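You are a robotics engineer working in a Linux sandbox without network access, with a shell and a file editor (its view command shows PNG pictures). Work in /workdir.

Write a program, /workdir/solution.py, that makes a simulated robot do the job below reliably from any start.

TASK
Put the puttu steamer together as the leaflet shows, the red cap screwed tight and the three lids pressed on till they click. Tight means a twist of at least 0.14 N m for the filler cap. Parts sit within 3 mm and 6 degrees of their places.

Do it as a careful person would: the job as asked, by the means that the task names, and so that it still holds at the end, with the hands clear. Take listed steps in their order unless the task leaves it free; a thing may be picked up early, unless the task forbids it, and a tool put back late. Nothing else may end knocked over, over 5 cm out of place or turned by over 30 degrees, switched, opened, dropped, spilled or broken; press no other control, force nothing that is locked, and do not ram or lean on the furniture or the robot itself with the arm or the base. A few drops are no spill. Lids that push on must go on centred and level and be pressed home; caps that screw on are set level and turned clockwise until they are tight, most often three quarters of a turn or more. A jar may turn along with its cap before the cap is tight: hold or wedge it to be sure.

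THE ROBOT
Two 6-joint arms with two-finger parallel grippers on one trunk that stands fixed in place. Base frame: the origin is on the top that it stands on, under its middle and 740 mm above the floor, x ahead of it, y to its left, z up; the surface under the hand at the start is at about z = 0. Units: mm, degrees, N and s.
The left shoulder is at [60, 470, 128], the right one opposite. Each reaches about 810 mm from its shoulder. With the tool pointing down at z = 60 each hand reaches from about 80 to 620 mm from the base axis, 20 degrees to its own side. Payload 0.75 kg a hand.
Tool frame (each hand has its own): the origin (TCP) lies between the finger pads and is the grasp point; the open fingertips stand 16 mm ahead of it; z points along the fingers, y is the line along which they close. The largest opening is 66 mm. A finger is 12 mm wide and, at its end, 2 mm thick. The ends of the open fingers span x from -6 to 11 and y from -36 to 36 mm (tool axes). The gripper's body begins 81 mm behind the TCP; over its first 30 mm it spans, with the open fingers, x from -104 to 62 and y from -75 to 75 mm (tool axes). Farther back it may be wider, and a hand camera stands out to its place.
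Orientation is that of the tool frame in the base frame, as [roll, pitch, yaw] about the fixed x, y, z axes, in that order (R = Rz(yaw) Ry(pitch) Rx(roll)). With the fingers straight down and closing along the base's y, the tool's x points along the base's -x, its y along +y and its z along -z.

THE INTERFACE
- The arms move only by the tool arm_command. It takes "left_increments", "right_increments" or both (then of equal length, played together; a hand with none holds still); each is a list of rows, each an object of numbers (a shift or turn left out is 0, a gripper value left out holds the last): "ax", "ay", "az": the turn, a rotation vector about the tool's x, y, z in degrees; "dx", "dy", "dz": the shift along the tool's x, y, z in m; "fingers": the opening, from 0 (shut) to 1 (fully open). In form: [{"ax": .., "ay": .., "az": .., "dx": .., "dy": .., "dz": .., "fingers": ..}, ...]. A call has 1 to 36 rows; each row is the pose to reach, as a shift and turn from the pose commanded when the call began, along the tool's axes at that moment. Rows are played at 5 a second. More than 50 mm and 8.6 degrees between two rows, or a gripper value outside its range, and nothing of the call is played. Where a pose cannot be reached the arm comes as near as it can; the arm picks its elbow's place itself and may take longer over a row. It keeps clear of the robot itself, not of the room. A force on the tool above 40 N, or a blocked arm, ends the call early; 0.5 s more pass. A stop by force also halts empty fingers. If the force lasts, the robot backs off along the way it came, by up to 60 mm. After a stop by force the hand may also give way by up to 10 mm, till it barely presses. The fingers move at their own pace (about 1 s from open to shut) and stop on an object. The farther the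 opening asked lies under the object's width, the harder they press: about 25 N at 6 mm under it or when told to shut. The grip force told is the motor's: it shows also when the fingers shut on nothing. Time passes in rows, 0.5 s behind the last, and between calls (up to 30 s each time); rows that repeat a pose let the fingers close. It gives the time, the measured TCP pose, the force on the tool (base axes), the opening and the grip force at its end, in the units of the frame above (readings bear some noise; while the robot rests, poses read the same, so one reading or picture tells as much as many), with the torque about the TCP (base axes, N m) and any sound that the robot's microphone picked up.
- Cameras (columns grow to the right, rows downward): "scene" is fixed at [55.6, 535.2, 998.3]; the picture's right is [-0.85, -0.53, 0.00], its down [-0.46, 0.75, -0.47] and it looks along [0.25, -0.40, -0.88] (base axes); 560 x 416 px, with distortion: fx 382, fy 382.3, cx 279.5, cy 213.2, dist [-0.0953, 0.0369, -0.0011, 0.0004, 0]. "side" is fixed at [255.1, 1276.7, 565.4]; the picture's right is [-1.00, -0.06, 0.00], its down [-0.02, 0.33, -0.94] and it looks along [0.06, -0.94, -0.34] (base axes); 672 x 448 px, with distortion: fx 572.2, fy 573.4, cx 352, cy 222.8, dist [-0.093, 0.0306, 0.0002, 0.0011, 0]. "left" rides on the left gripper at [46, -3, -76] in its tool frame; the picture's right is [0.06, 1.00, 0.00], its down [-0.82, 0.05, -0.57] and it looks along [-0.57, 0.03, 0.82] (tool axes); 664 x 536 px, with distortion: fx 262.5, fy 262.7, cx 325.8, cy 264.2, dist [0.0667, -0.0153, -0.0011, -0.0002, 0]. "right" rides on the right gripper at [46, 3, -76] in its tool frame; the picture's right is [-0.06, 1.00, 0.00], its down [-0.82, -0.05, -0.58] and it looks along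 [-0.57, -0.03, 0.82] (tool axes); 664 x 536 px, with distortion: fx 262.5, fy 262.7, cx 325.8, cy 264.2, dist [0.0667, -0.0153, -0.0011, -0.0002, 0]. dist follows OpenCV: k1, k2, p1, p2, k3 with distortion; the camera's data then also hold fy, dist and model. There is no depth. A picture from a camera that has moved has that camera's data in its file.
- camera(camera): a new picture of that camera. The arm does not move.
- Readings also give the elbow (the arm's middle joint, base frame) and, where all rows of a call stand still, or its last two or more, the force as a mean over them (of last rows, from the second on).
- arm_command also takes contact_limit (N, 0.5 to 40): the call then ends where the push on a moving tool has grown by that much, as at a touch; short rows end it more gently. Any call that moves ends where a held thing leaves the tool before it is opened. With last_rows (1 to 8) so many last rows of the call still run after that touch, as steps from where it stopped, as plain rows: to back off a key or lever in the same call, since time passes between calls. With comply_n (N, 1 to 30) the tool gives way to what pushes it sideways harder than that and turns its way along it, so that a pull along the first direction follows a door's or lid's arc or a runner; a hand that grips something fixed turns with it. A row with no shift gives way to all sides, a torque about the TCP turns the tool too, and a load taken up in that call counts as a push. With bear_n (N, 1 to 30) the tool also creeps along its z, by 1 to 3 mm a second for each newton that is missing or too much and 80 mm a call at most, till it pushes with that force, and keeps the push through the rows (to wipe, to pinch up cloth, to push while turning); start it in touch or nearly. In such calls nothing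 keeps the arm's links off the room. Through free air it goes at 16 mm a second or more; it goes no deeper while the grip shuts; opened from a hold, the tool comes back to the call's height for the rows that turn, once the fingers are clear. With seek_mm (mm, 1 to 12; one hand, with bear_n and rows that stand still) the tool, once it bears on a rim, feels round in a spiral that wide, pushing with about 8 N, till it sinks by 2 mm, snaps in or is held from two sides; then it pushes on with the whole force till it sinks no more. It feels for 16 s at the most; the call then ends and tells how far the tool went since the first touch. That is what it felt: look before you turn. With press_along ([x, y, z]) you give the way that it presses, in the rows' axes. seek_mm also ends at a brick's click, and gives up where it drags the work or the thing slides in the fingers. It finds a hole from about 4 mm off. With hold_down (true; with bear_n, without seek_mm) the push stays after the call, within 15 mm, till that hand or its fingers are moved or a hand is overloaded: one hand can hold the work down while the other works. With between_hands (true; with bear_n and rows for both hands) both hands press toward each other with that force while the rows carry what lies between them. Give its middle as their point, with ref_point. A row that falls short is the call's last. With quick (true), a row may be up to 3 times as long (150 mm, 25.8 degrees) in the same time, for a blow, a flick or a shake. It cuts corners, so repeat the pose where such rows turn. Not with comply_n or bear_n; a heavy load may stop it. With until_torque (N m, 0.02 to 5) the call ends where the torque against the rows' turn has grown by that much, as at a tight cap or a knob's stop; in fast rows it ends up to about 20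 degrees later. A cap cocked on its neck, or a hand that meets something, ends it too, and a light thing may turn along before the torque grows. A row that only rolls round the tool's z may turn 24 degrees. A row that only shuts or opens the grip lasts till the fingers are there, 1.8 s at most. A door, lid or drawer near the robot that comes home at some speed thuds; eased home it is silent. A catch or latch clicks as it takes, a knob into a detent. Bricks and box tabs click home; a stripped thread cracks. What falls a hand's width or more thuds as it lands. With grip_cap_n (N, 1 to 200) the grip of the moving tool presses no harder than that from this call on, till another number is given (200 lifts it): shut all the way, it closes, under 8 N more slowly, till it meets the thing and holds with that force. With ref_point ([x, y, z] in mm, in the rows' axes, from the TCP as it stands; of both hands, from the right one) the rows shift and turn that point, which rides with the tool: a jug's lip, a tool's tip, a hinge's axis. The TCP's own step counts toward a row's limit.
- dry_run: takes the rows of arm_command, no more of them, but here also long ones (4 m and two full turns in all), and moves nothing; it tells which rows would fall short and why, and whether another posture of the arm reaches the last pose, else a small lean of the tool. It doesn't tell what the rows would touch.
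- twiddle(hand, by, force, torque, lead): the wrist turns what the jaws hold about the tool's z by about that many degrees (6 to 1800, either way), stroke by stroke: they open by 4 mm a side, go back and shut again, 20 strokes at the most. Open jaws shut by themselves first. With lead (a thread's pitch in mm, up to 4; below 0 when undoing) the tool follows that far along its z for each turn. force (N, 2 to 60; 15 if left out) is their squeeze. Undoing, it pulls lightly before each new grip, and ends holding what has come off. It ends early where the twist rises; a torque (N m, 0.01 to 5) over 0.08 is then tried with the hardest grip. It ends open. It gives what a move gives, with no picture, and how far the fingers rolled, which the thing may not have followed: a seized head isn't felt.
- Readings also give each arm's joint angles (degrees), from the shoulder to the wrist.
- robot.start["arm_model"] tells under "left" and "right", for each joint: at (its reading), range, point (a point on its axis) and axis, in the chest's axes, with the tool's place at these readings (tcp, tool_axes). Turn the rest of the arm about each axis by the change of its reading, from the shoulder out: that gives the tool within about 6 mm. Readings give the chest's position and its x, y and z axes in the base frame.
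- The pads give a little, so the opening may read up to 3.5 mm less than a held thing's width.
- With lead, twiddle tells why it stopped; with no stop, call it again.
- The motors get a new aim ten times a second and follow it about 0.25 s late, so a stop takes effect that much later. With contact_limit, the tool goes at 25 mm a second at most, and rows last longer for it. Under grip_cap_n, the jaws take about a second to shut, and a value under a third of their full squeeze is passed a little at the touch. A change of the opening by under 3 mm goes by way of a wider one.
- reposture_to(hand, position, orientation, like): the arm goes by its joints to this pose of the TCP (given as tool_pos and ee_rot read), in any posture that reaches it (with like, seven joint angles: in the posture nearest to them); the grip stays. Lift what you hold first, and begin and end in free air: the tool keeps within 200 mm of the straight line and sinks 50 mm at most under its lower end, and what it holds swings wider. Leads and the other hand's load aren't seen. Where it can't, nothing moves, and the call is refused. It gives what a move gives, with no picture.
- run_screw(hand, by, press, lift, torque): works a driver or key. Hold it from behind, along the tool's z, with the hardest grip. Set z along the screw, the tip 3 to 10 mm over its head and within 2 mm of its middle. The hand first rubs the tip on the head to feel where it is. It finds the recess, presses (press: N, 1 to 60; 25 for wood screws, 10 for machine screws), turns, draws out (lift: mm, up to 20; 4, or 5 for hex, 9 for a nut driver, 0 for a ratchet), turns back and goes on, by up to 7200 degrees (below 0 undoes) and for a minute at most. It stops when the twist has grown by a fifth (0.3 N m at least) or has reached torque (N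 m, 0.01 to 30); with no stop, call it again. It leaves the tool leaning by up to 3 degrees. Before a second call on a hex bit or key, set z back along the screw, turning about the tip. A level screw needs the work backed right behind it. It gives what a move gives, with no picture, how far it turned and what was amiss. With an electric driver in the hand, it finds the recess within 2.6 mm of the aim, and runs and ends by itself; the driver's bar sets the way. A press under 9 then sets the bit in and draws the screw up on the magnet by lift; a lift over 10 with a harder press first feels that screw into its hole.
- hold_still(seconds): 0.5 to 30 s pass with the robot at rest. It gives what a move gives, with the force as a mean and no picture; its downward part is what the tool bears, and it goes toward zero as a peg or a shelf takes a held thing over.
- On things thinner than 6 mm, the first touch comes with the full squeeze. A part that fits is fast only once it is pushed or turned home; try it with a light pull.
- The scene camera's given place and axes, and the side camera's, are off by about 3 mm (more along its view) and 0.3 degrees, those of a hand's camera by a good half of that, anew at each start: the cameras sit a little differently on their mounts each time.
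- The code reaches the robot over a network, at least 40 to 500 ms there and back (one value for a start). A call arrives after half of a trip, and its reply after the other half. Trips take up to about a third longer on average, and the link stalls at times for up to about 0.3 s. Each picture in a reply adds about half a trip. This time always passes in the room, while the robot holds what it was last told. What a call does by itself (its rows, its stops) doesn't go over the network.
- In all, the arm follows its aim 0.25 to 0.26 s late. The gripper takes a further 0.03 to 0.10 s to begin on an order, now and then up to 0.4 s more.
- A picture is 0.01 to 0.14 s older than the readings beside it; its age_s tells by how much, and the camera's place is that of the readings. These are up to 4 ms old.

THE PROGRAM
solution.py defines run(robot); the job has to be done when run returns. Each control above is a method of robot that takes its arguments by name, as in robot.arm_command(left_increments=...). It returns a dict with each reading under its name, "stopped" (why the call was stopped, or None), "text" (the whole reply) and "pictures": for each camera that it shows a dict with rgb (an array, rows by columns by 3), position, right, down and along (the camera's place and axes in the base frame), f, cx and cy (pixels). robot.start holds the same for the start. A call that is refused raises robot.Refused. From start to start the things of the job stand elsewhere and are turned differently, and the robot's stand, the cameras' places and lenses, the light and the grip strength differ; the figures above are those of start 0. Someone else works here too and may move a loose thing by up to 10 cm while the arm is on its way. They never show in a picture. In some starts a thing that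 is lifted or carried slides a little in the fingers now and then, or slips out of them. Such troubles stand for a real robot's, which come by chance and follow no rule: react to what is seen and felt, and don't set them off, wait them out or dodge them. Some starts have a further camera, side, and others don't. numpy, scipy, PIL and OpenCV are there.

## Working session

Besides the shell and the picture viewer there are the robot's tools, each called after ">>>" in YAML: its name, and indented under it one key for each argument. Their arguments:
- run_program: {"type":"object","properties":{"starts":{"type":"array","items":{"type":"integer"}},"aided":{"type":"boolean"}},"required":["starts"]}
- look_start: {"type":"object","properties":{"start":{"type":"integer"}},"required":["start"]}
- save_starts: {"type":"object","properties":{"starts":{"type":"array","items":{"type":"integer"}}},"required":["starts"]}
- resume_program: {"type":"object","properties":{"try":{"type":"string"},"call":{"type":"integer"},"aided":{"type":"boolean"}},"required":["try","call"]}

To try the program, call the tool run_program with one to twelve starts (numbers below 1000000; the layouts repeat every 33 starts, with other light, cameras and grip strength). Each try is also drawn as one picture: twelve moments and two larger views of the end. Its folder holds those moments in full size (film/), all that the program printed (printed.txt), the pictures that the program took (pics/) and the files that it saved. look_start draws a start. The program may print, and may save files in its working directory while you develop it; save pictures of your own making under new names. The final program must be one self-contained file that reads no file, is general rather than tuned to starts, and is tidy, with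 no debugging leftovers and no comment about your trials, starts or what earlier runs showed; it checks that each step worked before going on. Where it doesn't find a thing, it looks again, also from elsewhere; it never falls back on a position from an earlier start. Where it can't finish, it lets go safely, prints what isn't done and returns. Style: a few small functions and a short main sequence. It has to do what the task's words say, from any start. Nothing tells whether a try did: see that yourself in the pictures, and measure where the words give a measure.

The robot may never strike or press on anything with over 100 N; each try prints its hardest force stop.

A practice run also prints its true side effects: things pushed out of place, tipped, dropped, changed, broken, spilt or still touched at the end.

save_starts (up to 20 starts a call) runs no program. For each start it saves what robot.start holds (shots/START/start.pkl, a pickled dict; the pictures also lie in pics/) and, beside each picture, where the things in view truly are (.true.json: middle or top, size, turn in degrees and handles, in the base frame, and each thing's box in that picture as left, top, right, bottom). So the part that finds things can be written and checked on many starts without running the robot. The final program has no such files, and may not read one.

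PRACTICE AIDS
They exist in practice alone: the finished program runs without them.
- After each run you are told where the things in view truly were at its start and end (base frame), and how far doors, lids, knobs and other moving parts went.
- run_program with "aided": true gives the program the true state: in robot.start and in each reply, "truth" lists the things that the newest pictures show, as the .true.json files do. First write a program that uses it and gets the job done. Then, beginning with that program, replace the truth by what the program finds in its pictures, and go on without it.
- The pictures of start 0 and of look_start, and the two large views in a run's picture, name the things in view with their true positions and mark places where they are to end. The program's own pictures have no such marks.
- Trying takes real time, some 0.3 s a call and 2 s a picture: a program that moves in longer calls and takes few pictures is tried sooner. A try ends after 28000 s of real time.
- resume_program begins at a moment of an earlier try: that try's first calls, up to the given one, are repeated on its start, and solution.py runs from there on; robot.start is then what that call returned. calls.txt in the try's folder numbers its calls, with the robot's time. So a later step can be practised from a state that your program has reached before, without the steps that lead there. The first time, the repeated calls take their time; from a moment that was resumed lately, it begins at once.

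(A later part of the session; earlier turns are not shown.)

```bash
cd /workdir && cat src/a_arm.py src/b_sight.py
```

```text
"""Puts the puttu steamer together: cap, tubes, sieves, coir grips, lids.

Lengths are in mm, angles in radians. A pose is a 4 x 4 matrix; a part's own frame has its
origin in the middle of its foot and z along its axis.
"""
import copy
import itertools
from collections import Counter
from contextlib import suppress
from dataclasses import dataclass
from functools import cached_property

import cv2
import numpy as np
from scipy import ndimage
from scipy.optimize import least_squares
from scipy.spatial.transform import Rotation

DEG = np.pi / 180
UP = np.array([0., 0., 1.])
inv = np.linalg.inv
norm = np.linalg.norm
rng = np.random.default_rng(0)


class Trouble(Exception):
    """A step did not work out."""


# ---------------------------------------------------------------- geometry

def shift(x=0., y=0., z=0.):
    x, y, z = np.broadcast_arrays(x, y, z)
    pose = np.tile(np.eye(4), x.shape + (1, 1))
    pose[..., :3, 3] = np.stack([x, y, z], -1)
    return pose


def turn(axis, angle):
    i, j = {'x': (1, 2), 'y': (2, 0), 'z': (0, 1)}[axis]
    pose = np.tile(np.eye(4), np.shape(angle) + (1, 1))
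    pose[..., i, i] = pose[..., j, j] = np.cos(angle)
    pose[..., j, i], pose[..., i, j] = np.sin(angle), -np.sin(angle)
    return pose


def twist(step):
    """The pose of a shift and a rotation vector."""
    pose = shift(*step[:3])
    pose[:3, :3] = Rotation.from_rotvec(step[3:6]).as_matrix()
    return pose


def untwist(pose):
    return np.r_[pose[:3, 3], Rotation.from_matrix(pose[:3, :3]).as_rotvec()]


def apply(pose, points):
    return points @ np.swapaxes(pose[..., :3, :3], -1, -2) + pose[..., None, :3, 3]


def unit(v):
    return v / (norm(v, axis=-1, keepdims=True) + 1e-12)


def leaning(heading, lean):
    """The tool pointing down, then leant towards a heading; its fingers close level."""
    return turn('z', heading) @ turn('y', np.pi - np.asarray(lean))


def between(start, end, fractions):
    """Poses on the straight way from start to end."""
    step = untwist(inv(start) @ end)
    return np.array([start @ twist(step * f) for f in fractions])


def eased(steps):
    """Fractions of a way that begin and end gently; none of them exceeds 1 / steps."""
    count = int(np.ceil(steps)) + 3
    speed = np.minimum(1, (np.minimum(np.arange(count), np.arange(count)[::-1]) + .5) / 3)
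    return np.cumsum(speed) / speed.sum()


# ---------------------------------------------------------------- the arms

UPPER_ARM, ELBOW_OFFSET, FOREARM, HAND = 300., 59.6, 300., 199.7
JOINT_LOW = np.array([-170, -80, 20, -170, 12, -170]) * DEG
JOINT_HIGH = np.array([170, 68, 160, 170, 122, 170]) * DEG
JOINT_PLAY = np.array([.24, .36, .33, .08, .08, .24]) * DEG
JOINT_STIFFNESS = np.array([43, 265, 227, 10.4, 37, 10.4])
FULL_OPENING = 66.


def chain(shoulder, q):
    """Frames of the elbow, the wrist and the tool for joint angles q."""
    q = np.moveaxis(np.asarray(q), -1, 0)
    elbow = shift(*shoulder) @ turn('z', q[0]) @ turn('y', q[1]) @ shift(ELBOW_OFFSET, 0, UPPER_ARM)
    wrist = elbow @ turn('y', q[2]) @ shift(z=FOREARM)
    return elbow, wrist, wrist @ turn('z', q[3]) @ turn('y', q[4]) @ shift(z=HAND) @ turn('z', q[5])


def solve_joints(shoulder, tool):
    """Joint angles for tool poses, elbow up; NaN beyond the arm's length."""
    wrist = tool[..., :3, 3] - HAND * tool[..., :3, 2] - shoulder
    out, span = np.hypot(wrist[..., 0], wrist[..., 1]), norm(wrist, axis=-1)
    upper, bend = np.hypot(UPPER_ARM, ELBOW_OFFSET), np.arctan2(ELBOW_OFFSET, UPPER_ARM)
    with np.errstate(invalid='ignore'):
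        lift = np.arccos((span ** 2 + upper ** 2 - FOREARM ** 2) / (2 * span * upper))
        fold = np.arccos((span ** 2 - upper ** 2 - FOREARM ** 2) / (2 * upper * FOREARM))
    q1, q2, q3 = np.arctan2(wrist[..., 1], wrist[..., 0]), np.arctan2(out, wrist[..., 2]) - lift - bend, fold + bend
    m = turn('y', -q2 - q3) @ turn('z', -q1) @ tool
    return np.stack([q1, q2, q3, np.arctan2(m[..., 1, 2], m[..., 0, 2]), np.arccos(np.clip(m[..., 2, 2], -1, 1)),
                     np.arctan2(m[..., 2, 1], -m[..., 2, 0])], -1)


def within_limits(q, margin=0.):
    return ((q > JOINT_LOW + margin) & (q < JOINT_HIGH - margin)).all(-1)


def sag(q):
    """How far the soft joints hang from their command under the arm's weight."""
    upper, fore = np.sin(q[..., 1] + .2), np.sin(q[..., 1] + q[..., 2])
    zero = 0 * fore
    return np.stack([zero, .8 * upper + .55 * fore, .65 * fore, zero, zero, zero], -1) * DEG


def bend(q, push):
    """How far the joints give when the tool pushes straight down with so many newtons."""
    heights = chain((0, 0, 0), q + np.r_[np.zeros((1, 6)), np.eye(6) * 1e-3])[2][:, 2, 3]
    return -push * (heights[1:] - heights[0]) / JOINT_STIFFNESS


class Arm:
    """One arm: its readings, its calibration and moves that allow for sag and friction."""

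    def __init__(self, robot, side):
        self.robot, self.side = robot, side
        self.shoulder = np.add(robot.start['arm_model'][side]['point'][1], robot.start['chest position'])
        self.errors = np.zeros(15)      # joint offsets, the camera on its mount, the arm's base
        self.play = np.zeros(6)         # how far each joint trails its command through friction
        self.load, self.view, self.table_tints, self.clicked = None, None, [], False
        self.read(robot.start)
        picture = robot.start['pictures'][side]
        self.mount = inv(self.reading) @ camera_pose(picture)

    def read(self, reply):
        self.reply = reply
        self.reading = shift(*reply[self.side + '_tool_pos'])
        self.reading[:3, :3] = Rotation.from_euler('xyz', reply[self.side + '_ee_rot'], degrees=True).as_matrix()
        self.motors = solve_joints(self.shoulder, self.reading)
        if np.isnan(self.motors).any():
            sign = -1 if self.side == 'left' else 1
            self.motors = np.delete(reply[self.side + '_joint angles'], 2) * [sign, 1, 1, sign, 1, sign] * DEG
        self.opening = reply[self.side + '_opening']
        self.force, self.torque = np.array(reply[self.side + '_ft_force']), np.array(reply[self.side + '_ft_torque'])

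    @property
    def base(self):
        return self.shoulder + self.errors[12:]

    @property
    def joints(self):
        return self.motors + self.errors[:6]

    @property
    def tool(self):
        return chain(self.base, self.joints)[2]

    def solve(self, tool):
        return solve_joints(self.base, tool)

    def send(self, poses, opening=None, **options):
        """Plays poses given from the commanded pose, along its axes; tells whether the torque asked for came."""
        rows = [dict(zip(('dx', 'dy', 'dz', 'ax', 'ay', 'az'), map(float, untwist(p) / [1e3, 1e3, 1e3, DEG, DEG, DEG])))
                for p in poses]
        if opening is not None:
            rows = [dict(row, fingers=float(np.clip(opening / FULL_OPENING, 0, 1))) for row in rows]
        self.read(self.robot.arm_command(**{self.side + '_increments': rows}, **options))
        self.clicked |= 'heard: snap' in self.reply['text']
        stopped = self.reply['stopped']
        if stopped:
            self.play = np.zeros(6)
        if self.load and self.opening < self.load.width - 5:
            self.load = None
            raise Trouble('a part has slipped from the fingers')
        if stopped and not options:
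            raise Trouble(stopped)
        return bool(stopped)

    def follow(self, path, opening=None, push=None, **options):
        """Follows a path of joint angles; tells whether the torque asked for came.

        With push the tool is in touch with something, and pushes down on it with so many newtons.
        What it then falls short by is taken back in its next move.
        """
        if np.isnan(path).any():
            raise Trouble('a pose lies out of reach')
        for piece in np.array_split(path, int(np.ceil(len(path) / 35))):
            before = last = self.motors
            friction, aims = np.clip(self.play, -JOINT_PLAY, JOINT_PLAY), []
            for row, q in enumerate(piece - self.errors[:6], 1):
                moving = np.abs(q - last) > .015 * DEG
                friction = friction if push else np.where(moving, np.sign(q - last) * JOINT_PLAY, friction)
                last = np.where(moving, q, last)
                play = friction + bend(last, push or 0) + (self.play - np.clip(self.play, -JOINT_PLAY, JOINT_PLAY)
                                                           - bend(before, push or 0)) * max(1 - row / min(len(piece), 4), 0)
                aims.append(last + play - sag(last))
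            start = chain(self.shoulder, before + self.play - sag(before))[2]
            if self.send(inv(start) @ chain(self.shoulder, aims + aims[-1:])[2], opening, **options):
                return True
            self.play = play + last - self.motors
            if push is None:
                self.play = np.clip(self.play, -JOINT_PLAY, JOINT_PLAY)

    def swing(self, goal, opening=None):
        """Goes to a posture with all joints in step."""
        if np.isnan(goal).any():
            raise Trouble('a pose lies out of reach')
        way = np.linspace(self.joints, goal, 30)
        tools = chain(self.base, way)[2]
        steps = np.abs([untwist(inv(a) @ b) for a, b in zip(tools, tools[1:])])
        rows = 29 * max(norm(steps[:, :3], axis=1).max() / 38, norm(steps[:, 3:], axis=1).max() / (7 * DEG))
        self.follow(way[0] + eased(rows)[:, None] * (goal - way[0]), opening)

    def glide(self, goal, step=20., opening=None, push=None):
        """Goes straight to a tool pose, by at most step mm in a row."""
        way = untwist(inv(self.tool) @ goal)
        rows = max(norm(way[:3]) / step, norm(way[3:]) / (step * DEG / 4))
        path = self.solve(between(self.tool, goal, eased(rows) if rows > .5 else [.5, 1]))
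        self.follow(path, opening, push)

    def draw_back(self, goal):
        """Goes straight towards a tool pose, as far as the arm reaches."""
        path = self.solve(between(self.tool, goal, eased(norm(goal[:3, 3] - self.tool[:3, 3]) / 9)))
        reached = np.cumprod(~np.isnan(path).any(1)) > 0
        if reached.any():
            self.follow(path[reached])

    def press(self, push):
        """Pushes down where it is; with no push, it only stops pressing."""
        self.follow(np.tile(self.joints, (4, 1)), push=push)

    def fingers(self, opening):
        self.send([np.eye(4)] * 2, opening)


def camera_pose(picture):
    u, _, v = np.linalg.svd(np.stack([picture['right'], picture['down'], picture['along']], 1))
    pose = shift(*picture['position'])
    pose[:3, :3] = u @ v
    return pose
# ---------------------------------------------------------------- pictures

FINGER_OUTLINE = np.array([(-1.5, 0, 14.5), (7.2, 0, 16.5), (7.2, 2, 16.5), (28, 17, -42), (31, 23, -53), (31, 40, -60),
                           (0, 60, -75), (-30, 6, -70), (-26, 5.5, -54)])


class View:
    """A picture of a hand's camera, without its lens distortion."""

    def __init__(self, arm, picture):
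        self.arm, self.opening, self.carried = arm, arm.opening, []
        motors = solve_joints(arm.shoulder, camera_pose(picture) @ inv(arm.mount))
        self.motors = arm.motors if np.isnan(motors).any() else motors
        self.lens = np.array([[picture['f'], 0, picture['cx']], [0, picture['fy'], picture['cy']], [0, 0, 1]])
        size = picture['rgb'].shape[1::-1]
        maps = cv2.initUndistortRectifyMap(self.lens, np.array(picture['dist']), None, self.lens, size, cv2.CV_32F)
        self.rgb = cv2.remap(picture['rgb'], *maps, cv2.INTER_CUBIC, borderMode=cv2.BORDER_REPLICATE)
        self.free = (maps[0] > 2) & (maps[0] < size[0] - 3) & (maps[1] > 2) & (maps[1] < size[1] - 3)
        self.place()
        self.free &= ~self.fingers()

    def place(self):
        """Works out the camera's pose with the arm's present calibration."""
        self.tool = chain(self.arm.base, self.motors + self.arm.errors[:6])[2]
        self.pose = self.tool @ self.arm.mount @ twist(self.arm.errors[6:12])

    def imagined(self, tool):
        """The view's geometry as it would be with the tool at another pose."""
        view, move = copy.copy(self), tool @ inv(self.tool)
        view.tool, view.pose, view.carried = tool, move @ self.pose, [Part(p.shape, move @ p.pose) for p in self.carried]
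        return view

    def shows(self, points, parts):
        """Which points are in the picture, and hidden neither by the hand nor by these parts."""
        shown = sample(self.free, self.project(points)) > .9
        for part in (*self.carried, *parts):
            shown[shown] = ~hidden(points[shown], self.pose[:3, 3], part)
        return shown

    def project(self, points):
        seen = (points - self.pose[:3, 3]) @ self.pose[:3, :3] @ self.lens.T
        return seen[..., :2] / np.maximum(seen[..., 2:], 1e-3)

    def rays(self, pixels):
        return np.c_[pixels, np.ones(len(pixels))] @ inv(self.lens).T @ self.pose[:3, :3].T

    def fingers(self):
        """Where the hand's own fingers are in the picture."""
        mask = np.zeros(self.free.shape, np.uint8)
        for side in (1, -1):
            corners = self.project(apply(self.tool, (FINGER_OUTLINE + [0, self.opening / 2, 0]) * [1, side, 1]))
            cv2.fillPoly(mask, [np.int32(corners)], 1)
        return cv2.dilate(mask, np.ones((9, 9))) > 0

    @cached_property
    def slopes(self):
        """How the colours change to the right and downward; dark regions count for more."""
        level = cv2.GaussianBlur(np.log(np.float32(self.rgb) + 30) * 100, (0, 0), .8)
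        return np.int16(cv2.Sobel(level, -1, 1, 0) * 1.25), np.int16(cv2.Sobel(level, -1, 0, 1) * 1.25)

    @cached_property
    def edge_distance(self):
        """For eight directions, the distance to the nearest edge that runs so, in quarter pixels."""
        edges = cv2.Canny(*self.slopes, 22, 45, L2gradient=True) > 0
        right, down = np.float32(self.slopes)
        facing = np.arctan2((2 * right * down).sum(-1), (right ** 2 - down ** 2).sum(-1)) * 4 / np.pi
        others = [~edges | ~self.free | (np.abs((facing - k + 4) % 8 - 4) > .85) for k in range(8)]
        return np.uint8([np.minimum(cv2.distanceTransform(np.uint8(o), cv2.DIST_L2, 3) * 4, 255) for o in others])

    def tints(self):
        """Redness and blueness as against the table's, and brightness."""
        smooth = cv2.GaussianBlur(self.rgb.astype(np.float32), (0, 0), 1) + 2
        red, blue = np.log(smooth[..., 0] / smooth[..., 1]), np.log(smooth[..., 2] / smooth[..., 1])
        table = (red < -.06) & (blue < -.05) & (smooth[..., 1] > 50)
        if table.mean() > .05:
            self.arm.table_tints.append((np.median(red[table]), np.median(blue[table])))
        usual = np.median(self.arm.table_tints or [(-.17, -.16)], 0)
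        return red - usual[0], blue - usual[1], smooth.max(-1)

    def ground(self):
        """Masks of the green table and of the brown boards."""
        red, blue, bright = self.tints()
        green = (np.hypot(red, blue) < .09) & (bright > 45)
        brown = (red > .24) & (red < .62) & (blue > -.12) & (blue < .15) & (bright > 25)
        return [cv2.morphologyEx(np.uint8(mask & self.free), cv2.MORPH_OPEN, np.ones((5, 5))) for mask in (green, brown)]

    def classes(self):
        """Masks of where the picture shows anything, bare ground, red and coir."""
        red, blue, _ = self.tints()
        return np.uint8(np.dstack([self.free, np.maximum(*self.ground()), red > .7, (red > .28) & (blue < -.17)]) * self.free[..., None])


def sample(image, pixels):
    """An image's values at pixels, in the shape in which these come."""
    flat = np.float32(pixels).reshape(-1, 2)
    flat = np.r_[flat, np.zeros((-len(flat) % 1000, 2), np.float32)].reshape(-1, 1000, 2)
    values = cv2.remap(image if image.dtype == np.int16 else np.float32(image), np.clip(flat, -9, 9999), None, cv2.INTER_LINEAR)
    return np.float32(values).reshape((-1,) + image.shape[2:])[:pixels.size // 2].reshape(pixels.shape[:-1] + image.shape[2:])


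# ---------------------------------------------------------------- calibration on the two boards

GRID_STEP = 3.
GRID = np.stack(np.meshgrid(np.arange(-120, 800, GRID_STEP), np.arange(-800, 800, GRID_STEP), 0., indexing='ij'), -1)[:, :, 0]
BOARD_HALF, BOARD_TOP = 150., 12.
ERROR_SPREAD = np.r_[np.array([.8, .8, .8, 2, 2, 2]) * DEG, [2] * 3, [.2 * DEG] * 3, [3, 3, 1]]


def board_outline(view):
    """Pixels where a board meets the table."""
    green, brown = view.ground()
    rgb = np.float32(view.rgb)
    balance = np.exp(-np.median(view.arm.table_tints or [(-.17, -.16)], 0)[0] - .17)
    greenness = cv2.GaussianBlur(rgb[..., 1] - rgb[..., 0] * balance, (0, 0), 1.3)
    slope = np.stack(np.gradient(greenness)[::-1], -1)
    steep = norm(slope, axis=-1)
    near = cv2.dilate(green, np.ones((11, 11))) & cv2.dilate(brown, np.ones((11, 11)))
    pixels = np.argwhere(near & (steep > 2.5))[:, ::-1]
    if not len(pixels):
        return np.zeros((0, 2))
    across = unit(sample(slope, pixels))
    profile = sample(steep, pixels + np.arange(-3, 4)[:, None, None] * across)
    good = (profile.argmax(0) == 3) & (sample(green, pixels + 7 * across) > .5) & (sample(brown, pixels - 7 * across) > .5)
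    before, peak, after = profile[2:5, good]
    return (pixels[good] + across[good] * (.5 * (before - after) / (before - 2 * peak + after))[:, None])[::5]


def off_outline(view, pixels, boards):
    """How many pixels each point lies outside the nearest board's outline."""
    rays, misses = view.rays(pixels), []
    for x, y, yaw, stretch in boards:
        frame = shift(x, y) @ turn('z', yaw)
        eye, ray = (inv(frame) @ view.pose)[:3, 3], rays @ frame[:3, :3]
        edges = []
        for height, inset in ((.3, 2.3), (BOARD_TOP - .3, .3)):
            drop = eye[2] - height
            depth = drop / np.maximum(-ray[:, 2:], 1e-3)
            way = depth * ray[:, :2]
            outside = np.abs(eye[:2] + way) - (BOARD_HALF - inset + np.array([stretch, -stretch]))
            outside = outside * drop / np.hypot(drop, way) / depth * view.lens[0, 0]
            edges.append(outside.max(1))
        misses.append(np.min(edges, 0))
    return np.min(misses, 0)


def rough_boards(views):
    """Middle, turn and stretch of the two boards, from uncalibrated views."""
    green, brown = sum(np.array([sample(mask, view.project(GRID)) for mask in view.ground()]) for view in views)
    labels, count = ndimage.label(ndimage.binary_opening(brown > green, np.ones((7, 7))))
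    boards = []
    for label in np.argsort(-np.bincount(labels.ravel())[1:])[:2] + 1:
        middle, _, angle = cv2.minAreaRect(np.float32(GRID[labels == label][:, :2]))
        boards.append([*middle, angle * DEG, 0])
    if len(boards) < 2:
        raise Trouble('the boards are not to be seen')
    return np.array(boards)


def calibrate(arms, views):
    """Fits the errors of both arms so that all views agree on the boards, and gives these."""
    outlines = [board_outline(view) for view in views]

    def misfit(values):
        for arm, errors in zip(arms, values[:30].reshape(2, 15)):
            arm.errors = errors * ERROR_SPREAD
        for view in views:
            view.place()
        return np.concatenate([off_outline(view, pixels, values[30:].reshape(2, 4)) for view, pixels in zip(views, outlines)])

    def cost(values, scale):
        miss = misfit(values) / scale
        return np.r_[np.sign(miss) * np.sqrt(np.log1p(miss ** 2)) * .4, values[:30], values[33::4] / 5]

    values = np.r_[np.concatenate([arm.errors / ERROR_SPREAD for arm in arms]), rough_boards(views).ravel()]
    for scale in (12, 5, 2, 1):
        values = least_squares(cost, values, args=(scale,), x_scale='jac', max_nfev=12).x
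    if np.median(np.abs(misfit(values))) > 1:
        raise Trouble('the views do not agree')
    return values[30:].reshape(2, 4)
```

```bash
cd /workdir && cat src/c_parts.py src/d_bench.py
```

```text
# ---------------------------------------------------------------- the parts

@dataclass(eq=False)
class Shape:
    """A part's form: upright hollow cylinders, and the circles at which it shows an edge."""
    name: str
    solids: list        # inner and outer radius, foot, top, x, y
    rings: list = ()    # radius, height, x, y
    sides: list = ()    # radius, foot and top of the stretches whose silhouettes show
    rests: list = ()    # the ways in which it can rest: tilt in degrees, height of its middle

    def __post_init__(self):
        self.solids = np.array([tuple(solid) + (0, 0)[len(solid) - 4:] for solid in self.solids], float)
        self.rings = [tuple(ring) + (0, 0)[len(ring) - 2:] for ring in self.rings]
        self.radius, self.height = self.solids[:, 1].max(), self.solids[:, 3].max()

    def resting(self, spot, rest, yaw=0.):
        return Part(self, shift(*spot + rest[1] * UP) @ turn('z', yaw) @ turn('y', rest[0] * DEG) @ shift(z=-self.height / 2))


@dataclass(eq=False)
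class Part:
    shape: Shape
    pose: np.ndarray

    @property
    def middle(self):
        return self.pose[:3, 3] + self.pose[:3, 2] * self.shape.height / 2

    @property
    def tilt(self):
        return np.arccos(np.clip(self.pose[2, 2], -1, 1))

    @cached_property
    def seats(self):
        return [Seat(shape, self, at) for shape, at in SEATS.get(self.shape, ())]

    @property
    def riders(self):
        """All that has been put on or into it."""
        return [rider for seat in self.seats if seat.part for rider in (seat.part, *seat.part.riders)]

    def move(self, pose):
        for rider in self.riders:
            rider.pose = pose @ inv(self.pose) @ rider.pose
        self.pose = pose


@dataclass(eq=False)
class Seat:
    """Where a part belongs: on a base, over a point of it."""
    shape: Shape
    base: Part
    at: tuple
    part: Part = None
    home: bool = False      # the part is pressed or screwed home

    def pose(self, height):
        return self.base.pose @ shift(*self.at, height)

    def offset(self, pose):
        """Where the foot of a part with this pose is, in the seat's frame."""
        return (inv(self.pose(0)) @ pose)[:3, 3]


NOZZLES = [(52 * np.cos(a), 52 * np.sin(a)) for a in np.array([90, 210, 330]) * DEG]
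POT = Shape('pot', [(0, 99.5, 0, 60), (0, 90, 60, 80), (0, 8.5, 80, 93.7)]
            + [(0, r, 80, top, *at) for at in NOZZLES for r, top in ((21.5, 97), (19.3, 99.7))],
            [(91, 81), (8.8, 94), (6.8, 94)] + [(r, 100, *at) for at in NOZZLES for r in (4.85, 19.6)])
CAP = Shape('cap', [(0, 14.7, .3, 18.2), (0, 14, 18, 18.8)], [(14.3, 19), (14.95, .3)], [(15.05, 1, 17)],
            [(0, 9.5), (30, 15), (90, 15), (180, 9.5)])
TUBE = Shape('tube', [(23.5, 25, 0, 124.8), (25, 28.7, 33.2, 35.8)],
             [(23.3, 0), (25.3, .2), (29, 36), (25.25, 36), (23.3, 125), (24.75, 125)], [(25.3, 0, 32), (25.3, 37, 123)],
             [(0, 62.5), (92, 28), (180, 62.5)])
SIEVE = Shape('sieve', [(0, 21.3, 0, 1.3), (0, 1.3, 1.3, 76), (0, 5.4, 76, 87.8)],
              [(21.55, 1.5), (5.75, 76), (5.4, 88)], [(1.55, 2, 75), (5.75, 76, 88)], [(0, 44), (100, 13)])
COIR = Shape('coir grip', [(26.4, 29.8, 2, 39.6), (27.5, 29, 0, 2)], [(26.15, 3), (30.1, 2), (26.15, 40), (30.1, 39.6)],
             [(30.1, 1, 39)], [(0, 20), (17, 27.5), (90, 30)])
LID = Shape('lid', [(0, 28.4, 0, 13.6), (0, 8, 13.6, 30.8)], [(29, .4), (28.6, 13.8), (8.4, 15), (8, 31)],
            [(28.85, 0, 13), (8.55, 15, 31)], [(0, 15.5), (17, 23), (90, 29), (140, 17), (180, 15.5)])
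SEATS = {POT: [(CAP, (0, 0))] + [(TUBE, at) for at in NOZZLES], TUBE: [(shape, (0, 0)) for shape in (SIEVE, COIR, LID)]}
WANTED = {CAP: 1, TUBE: 3, SIEVE: 3, COIR: 3, LID: 3}       # in the leaflet's order


def hidden(points, eye, part):
    """Which points the part hides from the eye."""
    frame = inv(part.pose)
    start = apply(frame, points)[:, None]
    way = apply(frame, eye[None]) - start + 1e-6
    inner, outer, foot, top = part.shape.solids[:, :4].T
    off, flat = start[..., :2] - part.shape.solids[:, 4:], (way[..., :2] ** 2).sum(-1)
    nearest = -(off * way[..., :2]).sum(-1) / flat
    enter, leave = np.clip(np.sort([(foot - start[..., 2]) / way[..., 2], (top - start[..., 2]) / way[..., 2]], 0), 0, 1)

    def within(radius):
        half = np.sqrt(np.maximum(nearest ** 2 - ((off ** 2).sum(-1) - radius ** 2) / flat, 0))
        return np.maximum(np.minimum(nearest + half, leave) - np.maximum(nearest - half, enter), 0)

    return (within(outer) - within(inner)).sum(1) * norm(way[:, 0], axis=1) > .2


def outline(part, view, others=(), spacing=3.):
    """Points on those edges of a part that a view shows, and the directions across them in it."""
    eye = (inv(part.pose) @ view.pose)[:3, 3]
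    points, tangents = [], []
    for radius, height, x, y in part.shape.rings:
        angles = np.linspace(0, 2 * np.pi, int((18 + 3 * radius) / spacing * 2), endpoint=False)
        points.append(np.c_[x + radius * np.cos(angles), y + radius * np.sin(angles), height + 0 * angles])
        tangents.append(np.c_[-np.sin(angles), np.cos(angles), 0 * angles])
    for (radius, foot, top), side in itertools.product(part.shape.sides, (1, -1)):
        if norm(eye[:2]) > radius:
            angle = np.arctan2(eye[1], eye[0]) + side * np.arccos(radius / norm(eye[:2]))
            heights = np.arange(foot + 2, top - 1, spacing)[:, None]
            points.append([radius * np.cos(angle), radius * np.sin(angle), 0] + heights * UP)
            tangents.append(UP + 0 * heights)
    points, tangents = apply(part.pose, np.concatenate(points)), np.concatenate(tangents) @ part.pose[:3, :3].T
    shown = view.shows(points, (part, *others))
    along = unit(view.project(points[shown] + .1 * tangents[shown]) - view.project(points[shown]))
    return points[shown], along[:, ::-1] * [1, -1]


def linearised(part, view, others, frame, spread):
    """The outline's pixels, their normals, and how they move as the part moves within its spread."""
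    points, normals = outline(part, view, others)
    pixels = view.project(points)
    moves = [view.project(apply(frame @ twist(step * .01) @ inv(frame), points)) - pixels for step in np.diag(spread)]
    return pixels, normals, np.array(moves) * 100


def edge_fit(view, pixels, normals, blur):
    """From 0 to 1 for each pixel: how near it is to an edge that runs the right way."""
    height, width = view.free.shape
    facing = np.int32(np.round(np.arctan2(normals[:, 1], normals[:, 0]) * 8 / np.pi)) % 8
    u, v = np.int32(np.clip(pixels[..., 0] + .5, 0, width - 1)), np.int32(np.clip(pixels[..., 1] + .5, 0, height - 1))
    return np.float32(1 / (1 + (np.arange(256) / 4 / blur) ** 2))[view.edge_distance[facing, v, u]]


def edge_offsets(view, pixels, normals, reach=3):
    """How far along its normal each pixel lies from the nearest clear edge; NaN where there is none."""
    steps = np.arange(-reach - 1, reach + 1.1, .5)
    places = pixels + steps[:, None, None] * normals
    right, down = (sample(slope, places) for slope in view.slopes)
    steep = norm(right * normals[:, :1] + down * normals[:, 1:], axis=-1)
    peaks = (steep[1:-1] > steep[:-2]) & (steep[1:-1] >= steep[2:]) & (steep[1:-1] > 35)
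    best = (peaks * np.sqrt(steep[1:-1]) / (1 + (steps[1:-1, None] / 1.5) ** 2)).argmax(0) + 1
    before, peak, after = (steep[best + k, np.arange(len(pixels))] for k in (-1, 0, 1))
    found = peaks.any(0)
    return np.where(found, steps[best] + .25 * (before - after) / np.where(found, before - 2 * peak + after, 1), np.nan)


def fit(part, views, frame, spread, others=()):
    """Moves a part onto the edges that the views show; gives it and the share of its outline that is there.

    spread tells how far it may plausibly be shifted along and turned about the axes of frame.
    """
    def moved(values):
        return Part(part.shape, frame @ twist(values * spread) @ inv(frame) @ part.pose)

    def linear(values):
        here = frame @ twist(values * spread)
        return [(view, *linearised(moved(values), view, others, here, spread)) for view in views]

    values, width = np.zeros(6), 1.
    for _ in range(2):
        seen = linear(values)
        count = sum(len(pixels) for _, pixels, _, _ in seen)
        if count < 15:
            return part, 0.
        sway = np.sqrt(sum(((moves * normals).sum(-1) ** 2).sum(1) for _, _, normals, moves in seen) / count)
        trials, spot = np.zeros((1, 6)), norm(sway) * width
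        while spot > .5:
            scatter = rng.normal(size=(1200, 6)) * np.minimum(width, spot / (sway + 1e-9) / 1.5)
            trials = np.r_[trials, trials[rng.integers(len(trials), size=1200)] + scatter]
            score = sum(edge_fit(view, pixels + np.tensordot(trials, moves, 1), normals, max(1, spot / 5)).sum(1)
                        for view, pixels, normals, moves in seen) / count
            trials, spot = trials[np.argsort(.004 * ((values + trials) ** 2).sum(1) - score)[:12]], spot / 2.5
        values, width = values + trials[0], .25
    for _ in range(4):
        seen = linear(values)
        offsets = np.concatenate([edge_offsets(view, pixels, normals) for view, pixels, normals, _ in seen if len(pixels)] or [[]])
        found = ~np.isnan(offsets)
        slopes = np.concatenate([(moves * normals).sum(-1).T for _, _, normals, moves in seen])[found]
        weighted = slopes.T / (1 + (offsets[found] / .7) ** 2) * min(1, 80 * len(views) / max(len(offsets), 1))
        values = values + np.linalg.solve(weighted @ slopes + np.eye(6), weighted @ offsets[found] - values)
    return moved(values), (np.abs(offsets[found]) < 1.2).sum() / max(len(offsets), 30)
# ---------------------------------------------------------------- the bench and the ways across it

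PARK = np.array([0, -22, 90, 0, 112, 0]) * DEG
SURVEY = np.array([(1, -42, 111, -28, 92, -126), (5, 12, 64, -15, 88, -138), (-13, 22, 46, -33, 105, -106),
                   (-57, 21, 44, -32, 103, -116), (-41, 20, 41, -2, 110, 13), (-72, -10, 86, 31, 115, 75),
                   (-72, 2, 71, 20, 79, 145), (-14, -30, 102, 26, 102, 107), (-3, -20, 88, 15, 112, 92),
                   (-4, 20, 42, 8, 109, 142)]) * DEG
STAND = Part(Shape('stand', [(0, 55, 0, 110), (0, 40, 110, 900, -20, 0)]
                   + [(0, r, 0, h, x, y) for y in (470, -470) for x, r, h in ((60, 112, 25), (60, 80, 170), (-50, 85, 40))]), np.eye(4))
KEEP_OUT = Part(Shape('keep out', [(0, 63, 0, 90)] + [(0, r, 0, h, 60, y) for y in (470, -470) for r, h in ((120, 100), (102, 130))]), np.eye(4))
HANDLES = Shape('handles', [(0, 42, 40, 62, x, 0) for x in (95, -95)])
PARKED_HAND = Shape('parked hand', [(0, 50, 315, 700), (0, 110, 410, 700), (0, 70, 380, 700, -140, 0)])
SPREAD_UNITS = np.array([1, 1, 1, DEG, DEG, DEG])
IN_HAND, SLID = np.array([[1.5, 1, 1.5, .7, 1.2, .7], [6, 1, 6, 1.5, 10, 1.5]]) * SPREAD_UNITS
CHANCE, LIKELY, SURE = .4, .56, .65     # shares of an outline that meet edges
LEAFLET_HEIGHT, LEAFLET_SLANT = 265., 30 * DEG


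def hand_spheres(opening):
    """Spheres in the tool frame that enclose the hand: x, y, z, radius."""
    fingers = [(x, side * (opening / 2 + y), 16 - back, .04 * back) for back in (0, 8, 17, 28, 41, 55, 70) for side in (1, -1)
               for x in (7.2 + .37 * back, -1.5 - .37 * back) for y in (.08 * back, 3 + .29 * back)]
    carriages = [(x, side * (opening / 2 + 20), -74, 22) for x in (-12, 12) for side in (1, -1)]
    rail = [(x, y, -99, 24) for x in (-20, 12) for y in (-57, -20, 20, 57)]
    return np.array(fingers + carriages + rail + [(51, 0, -88, 17), (-80, 0, -116, 33), (-45, 0, -130, 28),
                                                  (0, 0, -150, 38), (0, 0, -200, 42)])


def part_spheres(part):
    """Small spheres on a part's skin."""
    angles = np.arange(8) * np.pi / 4
    points = [(radius * np.cos(a), radius * np.sin(a), z) for _, radius, foot, top, _, _ in part.shape.solids
              for z in np.arange(foot, top + 1, (top - foot) / np.ceil((top - foot) / 25)) for a in angles[:1 + 7 * (radius > 3)]]
    return np.c_[apply(part.pose, np.array(points)), np.zeros(len(points))]


def riding_spheres(arm, opening=0):
    """Spheres round the hand and what it holds."""
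    return np.concatenate([hand_spheres(max(arm.opening, opening))] + ([arm.load.spheres] if arm.load else []))


def distance_to(part, points):
    local, solids = apply(inv(part.pose), points)[:, None], part.shape.solids
    radial = norm(local[..., :2] - solids[:, 4:], axis=-1) - solids[:, 1]
    axial = np.maximum(solids[:, 2] - local[..., 2], local[..., 2] - solids[:, 3])
    return (np.hypot(np.maximum(radial, 0), np.maximum(axial, 0)) + np.minimum(np.maximum(radial, axial), 0)).min(1)


@dataclass(eq=False)
class Load:
    """A part in the fingers, with its pose in the tool frame: as it was gripped, and as it was last seen."""
    part: Part
    width: float
    gripped: np.ndarray
    pose: np.ndarray
    origin: np.ndarray      # where the tool was when it gripped
    seen: bool = True

    @property
    def spheres(self):
        return part_spheres(Part(self.part.shape, self.pose))


class Bench:
    """The two arms and all that is known of the table before them."""

    def __init__(self, robot):
        self.robot = robot
        self.arms = [Arm(robot, 'left'), Arm(robot, 'right')]
        self.boards, self.pot, self.parts = None, None, []
        self.tries = Counter()      # grips that were begun and did not work out

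    @property
    def seats(self):
        """The seats there are so far, in the leaflet's order."""
        seats = [seat for part in (self.pot, *self.pot.riders) for seat in part.seats]
        return sorted(seats, key=lambda seat: list(WANTED).index(seat.shape))

    @property
    def missing(self):
        found = [part.shape for part in self.parts]
        return [shape for shape, count in WANTED.items() if found.count(shape) < count]

    def loose(self, shape):
        return [part for part in self.parts if part.shape is shape and part not in self.pot.riders]

    def look(self, arm):
        """A new view; it also tells how a held part now sits in the fingers."""
        view = arm.view = View(arm, self.robot.camera(camera=arm.side)['pictures'][arm.side])
        arm.motors, load = view.motors, arm.load
        if load:
            start = Part(load.part.shape, view.tool @ load.gripped)
            (part, score), (slid, slid_score) = (fit(start, [view], view.tool, s, self.beside(start)) for s in (IN_HAND, SLID))
            if slid_score > max(score + .15, LIKELY):
                dbg('SLID', score, slid_score)
                part, score, load.gripped = slid, slid_score, inv(view.tool) @ slid.pose
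            dbg('held', view, part, score, untwist(inv(view.tool) @ part.pose @ inv(load.pose)))
            if score > CHANCE:
                load.pose = inv(view.tool) @ part.pose
            elif load.seen:
                load.seen = False
                raise Trouble(f'the {part.shape.name} has shifted in the fingers')
            view.carried = [Part(part.shape, view.tool @ load.pose)]
        return view

    def beside(self, part):
        return [other for other in self.parts if other is not part and norm(other.middle - part.middle) < 220]

    def locate(self, part, views, doubt, tilt=None, least=.45, yaw=3):
        """Corrects a part's pose, which is in doubt by so many mm, from views; gives how well they show it, or 0."""
        start, frame = Part(part.shape, part.pose), shift(*part.middle)
        if tilt is None:
            tilt = min(1.5 * doubt, 5) if part.tilt > 6 * DEG else 2 if part.shape in (TUBE, SIEVE) else .2
        if tilt < 1:
            start.pose = frame @ turn('z', np.arctan2(part.pose[1, 0], part.pose[0, 0])) @ shift(z=-part.shape.height / 2)
        yaw = max(doubt / 2, yaw) if part.shape is POT or part.tilt > 45 * DEG else 0
        found, score = fit(start, views, frame, SPREAD_UNITS * [doubt, doubt, 1.8, tilt, tilt, yaw], self.beside(part))
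        dbg('locate', views[-1], found, score, untwist(inv(frame) @ found.pose @ inv(part.pose) @ frame))
        if score > least:
            part.move(found.pose)
        return score * (score > least)

    def survey(self, arm):
        """Views of this arm's half of the table, from high above it; later ones are taken from other places."""
        views, side = [], np.sign(arm.shoulder[1])
        aside = rng.uniform([-8, 0, 0, -6, -5, -22], [0, 0, 0, 6, 5, 22], SURVEY.shape) * DEG * (arm.view is not None)
        for posture in (SURVEY + aside) * [side, 1, 1, side, 1, side]:
            if not self.pot or self.gaps(arm, posture[None], riding_spheres(arm)).min() > 25:
                self.travel(arm, posture)
                views.append(self.look(arm))
        self.park(arm)
        return views

    def park(self, arm):
        if np.abs(arm.joints - PARK).max() > 8 * DEG:
            self.travel(arm, PARK)

    def on_board(self, points):
        """How far points lie beside the nearest board; negative on it."""
        return np.min([(np.abs(apply(inv(shift(x, y) @ turn('z', yaw)), points)[..., :2])
                        - BOARD_HALF - [stretch, -stretch]).max(-1) for x, y, yaw, stretch in self.boards], 0)

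    def ground(self, points):
        """The points of the table or a board that lie under these."""
        return points * [1, 1, 0] + (self.on_board(points) < 0)[..., None] * BOARD_TOP * UP

    def shares(self, views, height):
        """For each grid cell, at a height above it: the shares of views in which it is bare, covered, red and coir."""
        cells, total = self.ground(GRID) + height * UP, 0
        for view in views:
            way = cells - view.pose[:3, 3]
            steep = np.clip(2 + norm(way[..., :2], axis=-1, keepdims=True) / way[..., 2:], 0, 1)
            total = total + sample(view.classes(), view.project(cells)) * steep
        seen, bare, red, coir = np.moveaxis(total, -1, 0)
        return np.array([bare, seen - bare, red, coir]) / (seen + .3)

    def measure_room(self, views):
        """Finds the table's edges, at two of which stand walls, and the leaflet."""
        bare = self.shares(views, 0)[0] > .25
        xs, ys = GRID[:, 0, 0], GRID[0, :, 1]
        self.near, self.far = xs[bare.mean(1) > .25][[0, -1]]
        self.right, self.left = ys[bare.mean(0) > .25][[0, -1]]
        runs, _ = ndimage.label((bare[np.abs(xs - self.far + 100) < 90].mean(0) < .4) & (ys > self.right) & (ys < self.left))
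        covered = runs == np.bincount(runs[runs > 0]).argmax()
        fronts = [xs[column & (xs < self.far - 185)].max(initial=0) for column in bare.T[covered]]
        self.leaflet = np.percentile(fronts, 75) - 5, ys[covered].mean(), np.ptp(ys[covered]) / 2 + 8

    def distances(self, points, skip=()):
        """How far points are from the nearest obstacle."""
        flat = points.reshape(-1, 3)
        x, y, z = flat.T
        front, middle, half = self.leaflet
        leaflet = np.max([(front - x) * np.cos(LEAFLET_SLANT) + z * np.sin(LEAFLET_SLANT), np.abs(y - middle) - half,
                          z - LEAFLET_HEIGHT], 0)
        gaps = np.min([z, self.far - x, y - self.right, leaflet, np.maximum(self.on_board(flat), z - BOARD_TOP),
                       distance_to(STAND, flat)], 0)
        for part in self.parts + [Part(HANDLES, p.pose) for p in self.parts if p.shape is POT]:
            if part not in skip:
                near = ((flat - part.middle) ** 2).sum(1) < (part.shape.radius + part.shape.height / 2 + 100) ** 2
                gaps[near] = np.minimum(gaps[near], distance_to(part, flat[near]))
        return gaps.reshape(points.shape[:-1])

    def gaps(self, arm, postures, spheres, skip=()):
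        """For each posture, the room around the arm's links and around spheres that ride with the tool."""
        elbow, wrist, tool = chain(arm.base, postures)
        points = np.concatenate([apply(tool, spheres[:, :3]), apply(elbow, np.array([[-ELBOW_OFFSET, 0, 0]])),
                                 apply(wrist, np.outer([0, -75, -150, -225], UP))], -2)
        parked = Part(PARKED_HAND, shift(*chain(arm.shoulder * [1, -1, 1], PARK)[2][:2, 3]))
        gaps = self.distances(points, skip)
        for zone in (parked, KEEP_OUT):
            gaps = np.minimum(gaps, distance_to(zone, points.reshape(-1, 3)).reshape(gaps.shape))
        return gaps - np.r_[spheres[:, 3], 52, 42, 42, 42, 42]

    def travel(self, arm, goal, opening=None):
        """Takes the arm and what it holds to a posture, round all that is in the way."""
        if not self.pot or np.isnan(goal).any():
            return arm.swing(goal)
        for other in self.arms:
            if other is not arm and goal is not PARK:
                self.park(other)
        spheres = riding_spheres(arm, opening or 0)
        start, ends = arm.joints, self.gaps(arm, np.array([arm.joints, goal]), spheres)
        cruise = 200 + (.6 * arm.load.part.shape.height if arm.load else 0)

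        def margin(stops):
            """1 if a route has all the room that is wanted, 0 if it has just the least that will do."""
            way = np.concatenate([np.linspace(a, b, 4 + int(np.abs(b - a).max() / (2 * DEG))) for a, b in zip(stops, stops[1:])])
            tools = chain(arm.base, way)[2][:, :3, 3]
            apart = norm(tools[:, None] - tools[[0, -1]], axis=-1)
            wanted, least = np.minimum((ends - 3 + .2 * apart[..., None]).min(1), 25), np.minimum(ends.min(0) - 8, 2)
            high = np.minimum(tools[[0, -1], 2] - 10 + .5 * apart, cruise).min(1)
            return min(((self.gaps(arm, way, spheres) - least) / (wanted - least)).min(), 1 + (tools[:, 2] - high).min() / 100)

        def raised(posture):
            lifts = rng.uniform([0, -30, -30, 0, -15, 0], [0, 0, 15, 0, 25, 0], (40, 6)) * DEG * rng.uniform(.3, 1.5, (40, 1))
            return [q for q in posture + lifts if within_limits(q)] or [posture]

        routes = [[start, goal]] + [[start, q, goal] for at in (0, .5, 1) for q in raised(start + at * (goal - start))]
        routes += [[start, a, b, goal] for _ in range(3) for a, b in zip(raised(start), raised(goal))]
        routes += [[start, a, PARK, b, goal] for a, b in zip(raised(start), raised(goal))]
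        routes.sort(key=lambda stops: norm(np.diff(stops, axis=0), axis=1).sum() + .1 * len(stops))
        route = next((stops for stops in routes if margin(stops) > 1), None) or max(routes, key=margin)
        if margin(route) < 0 and goal is not PARK:
            raise Trouble('there is no free way')
        for posture in route[1:]:
            arm.swing(posture, opening)
```

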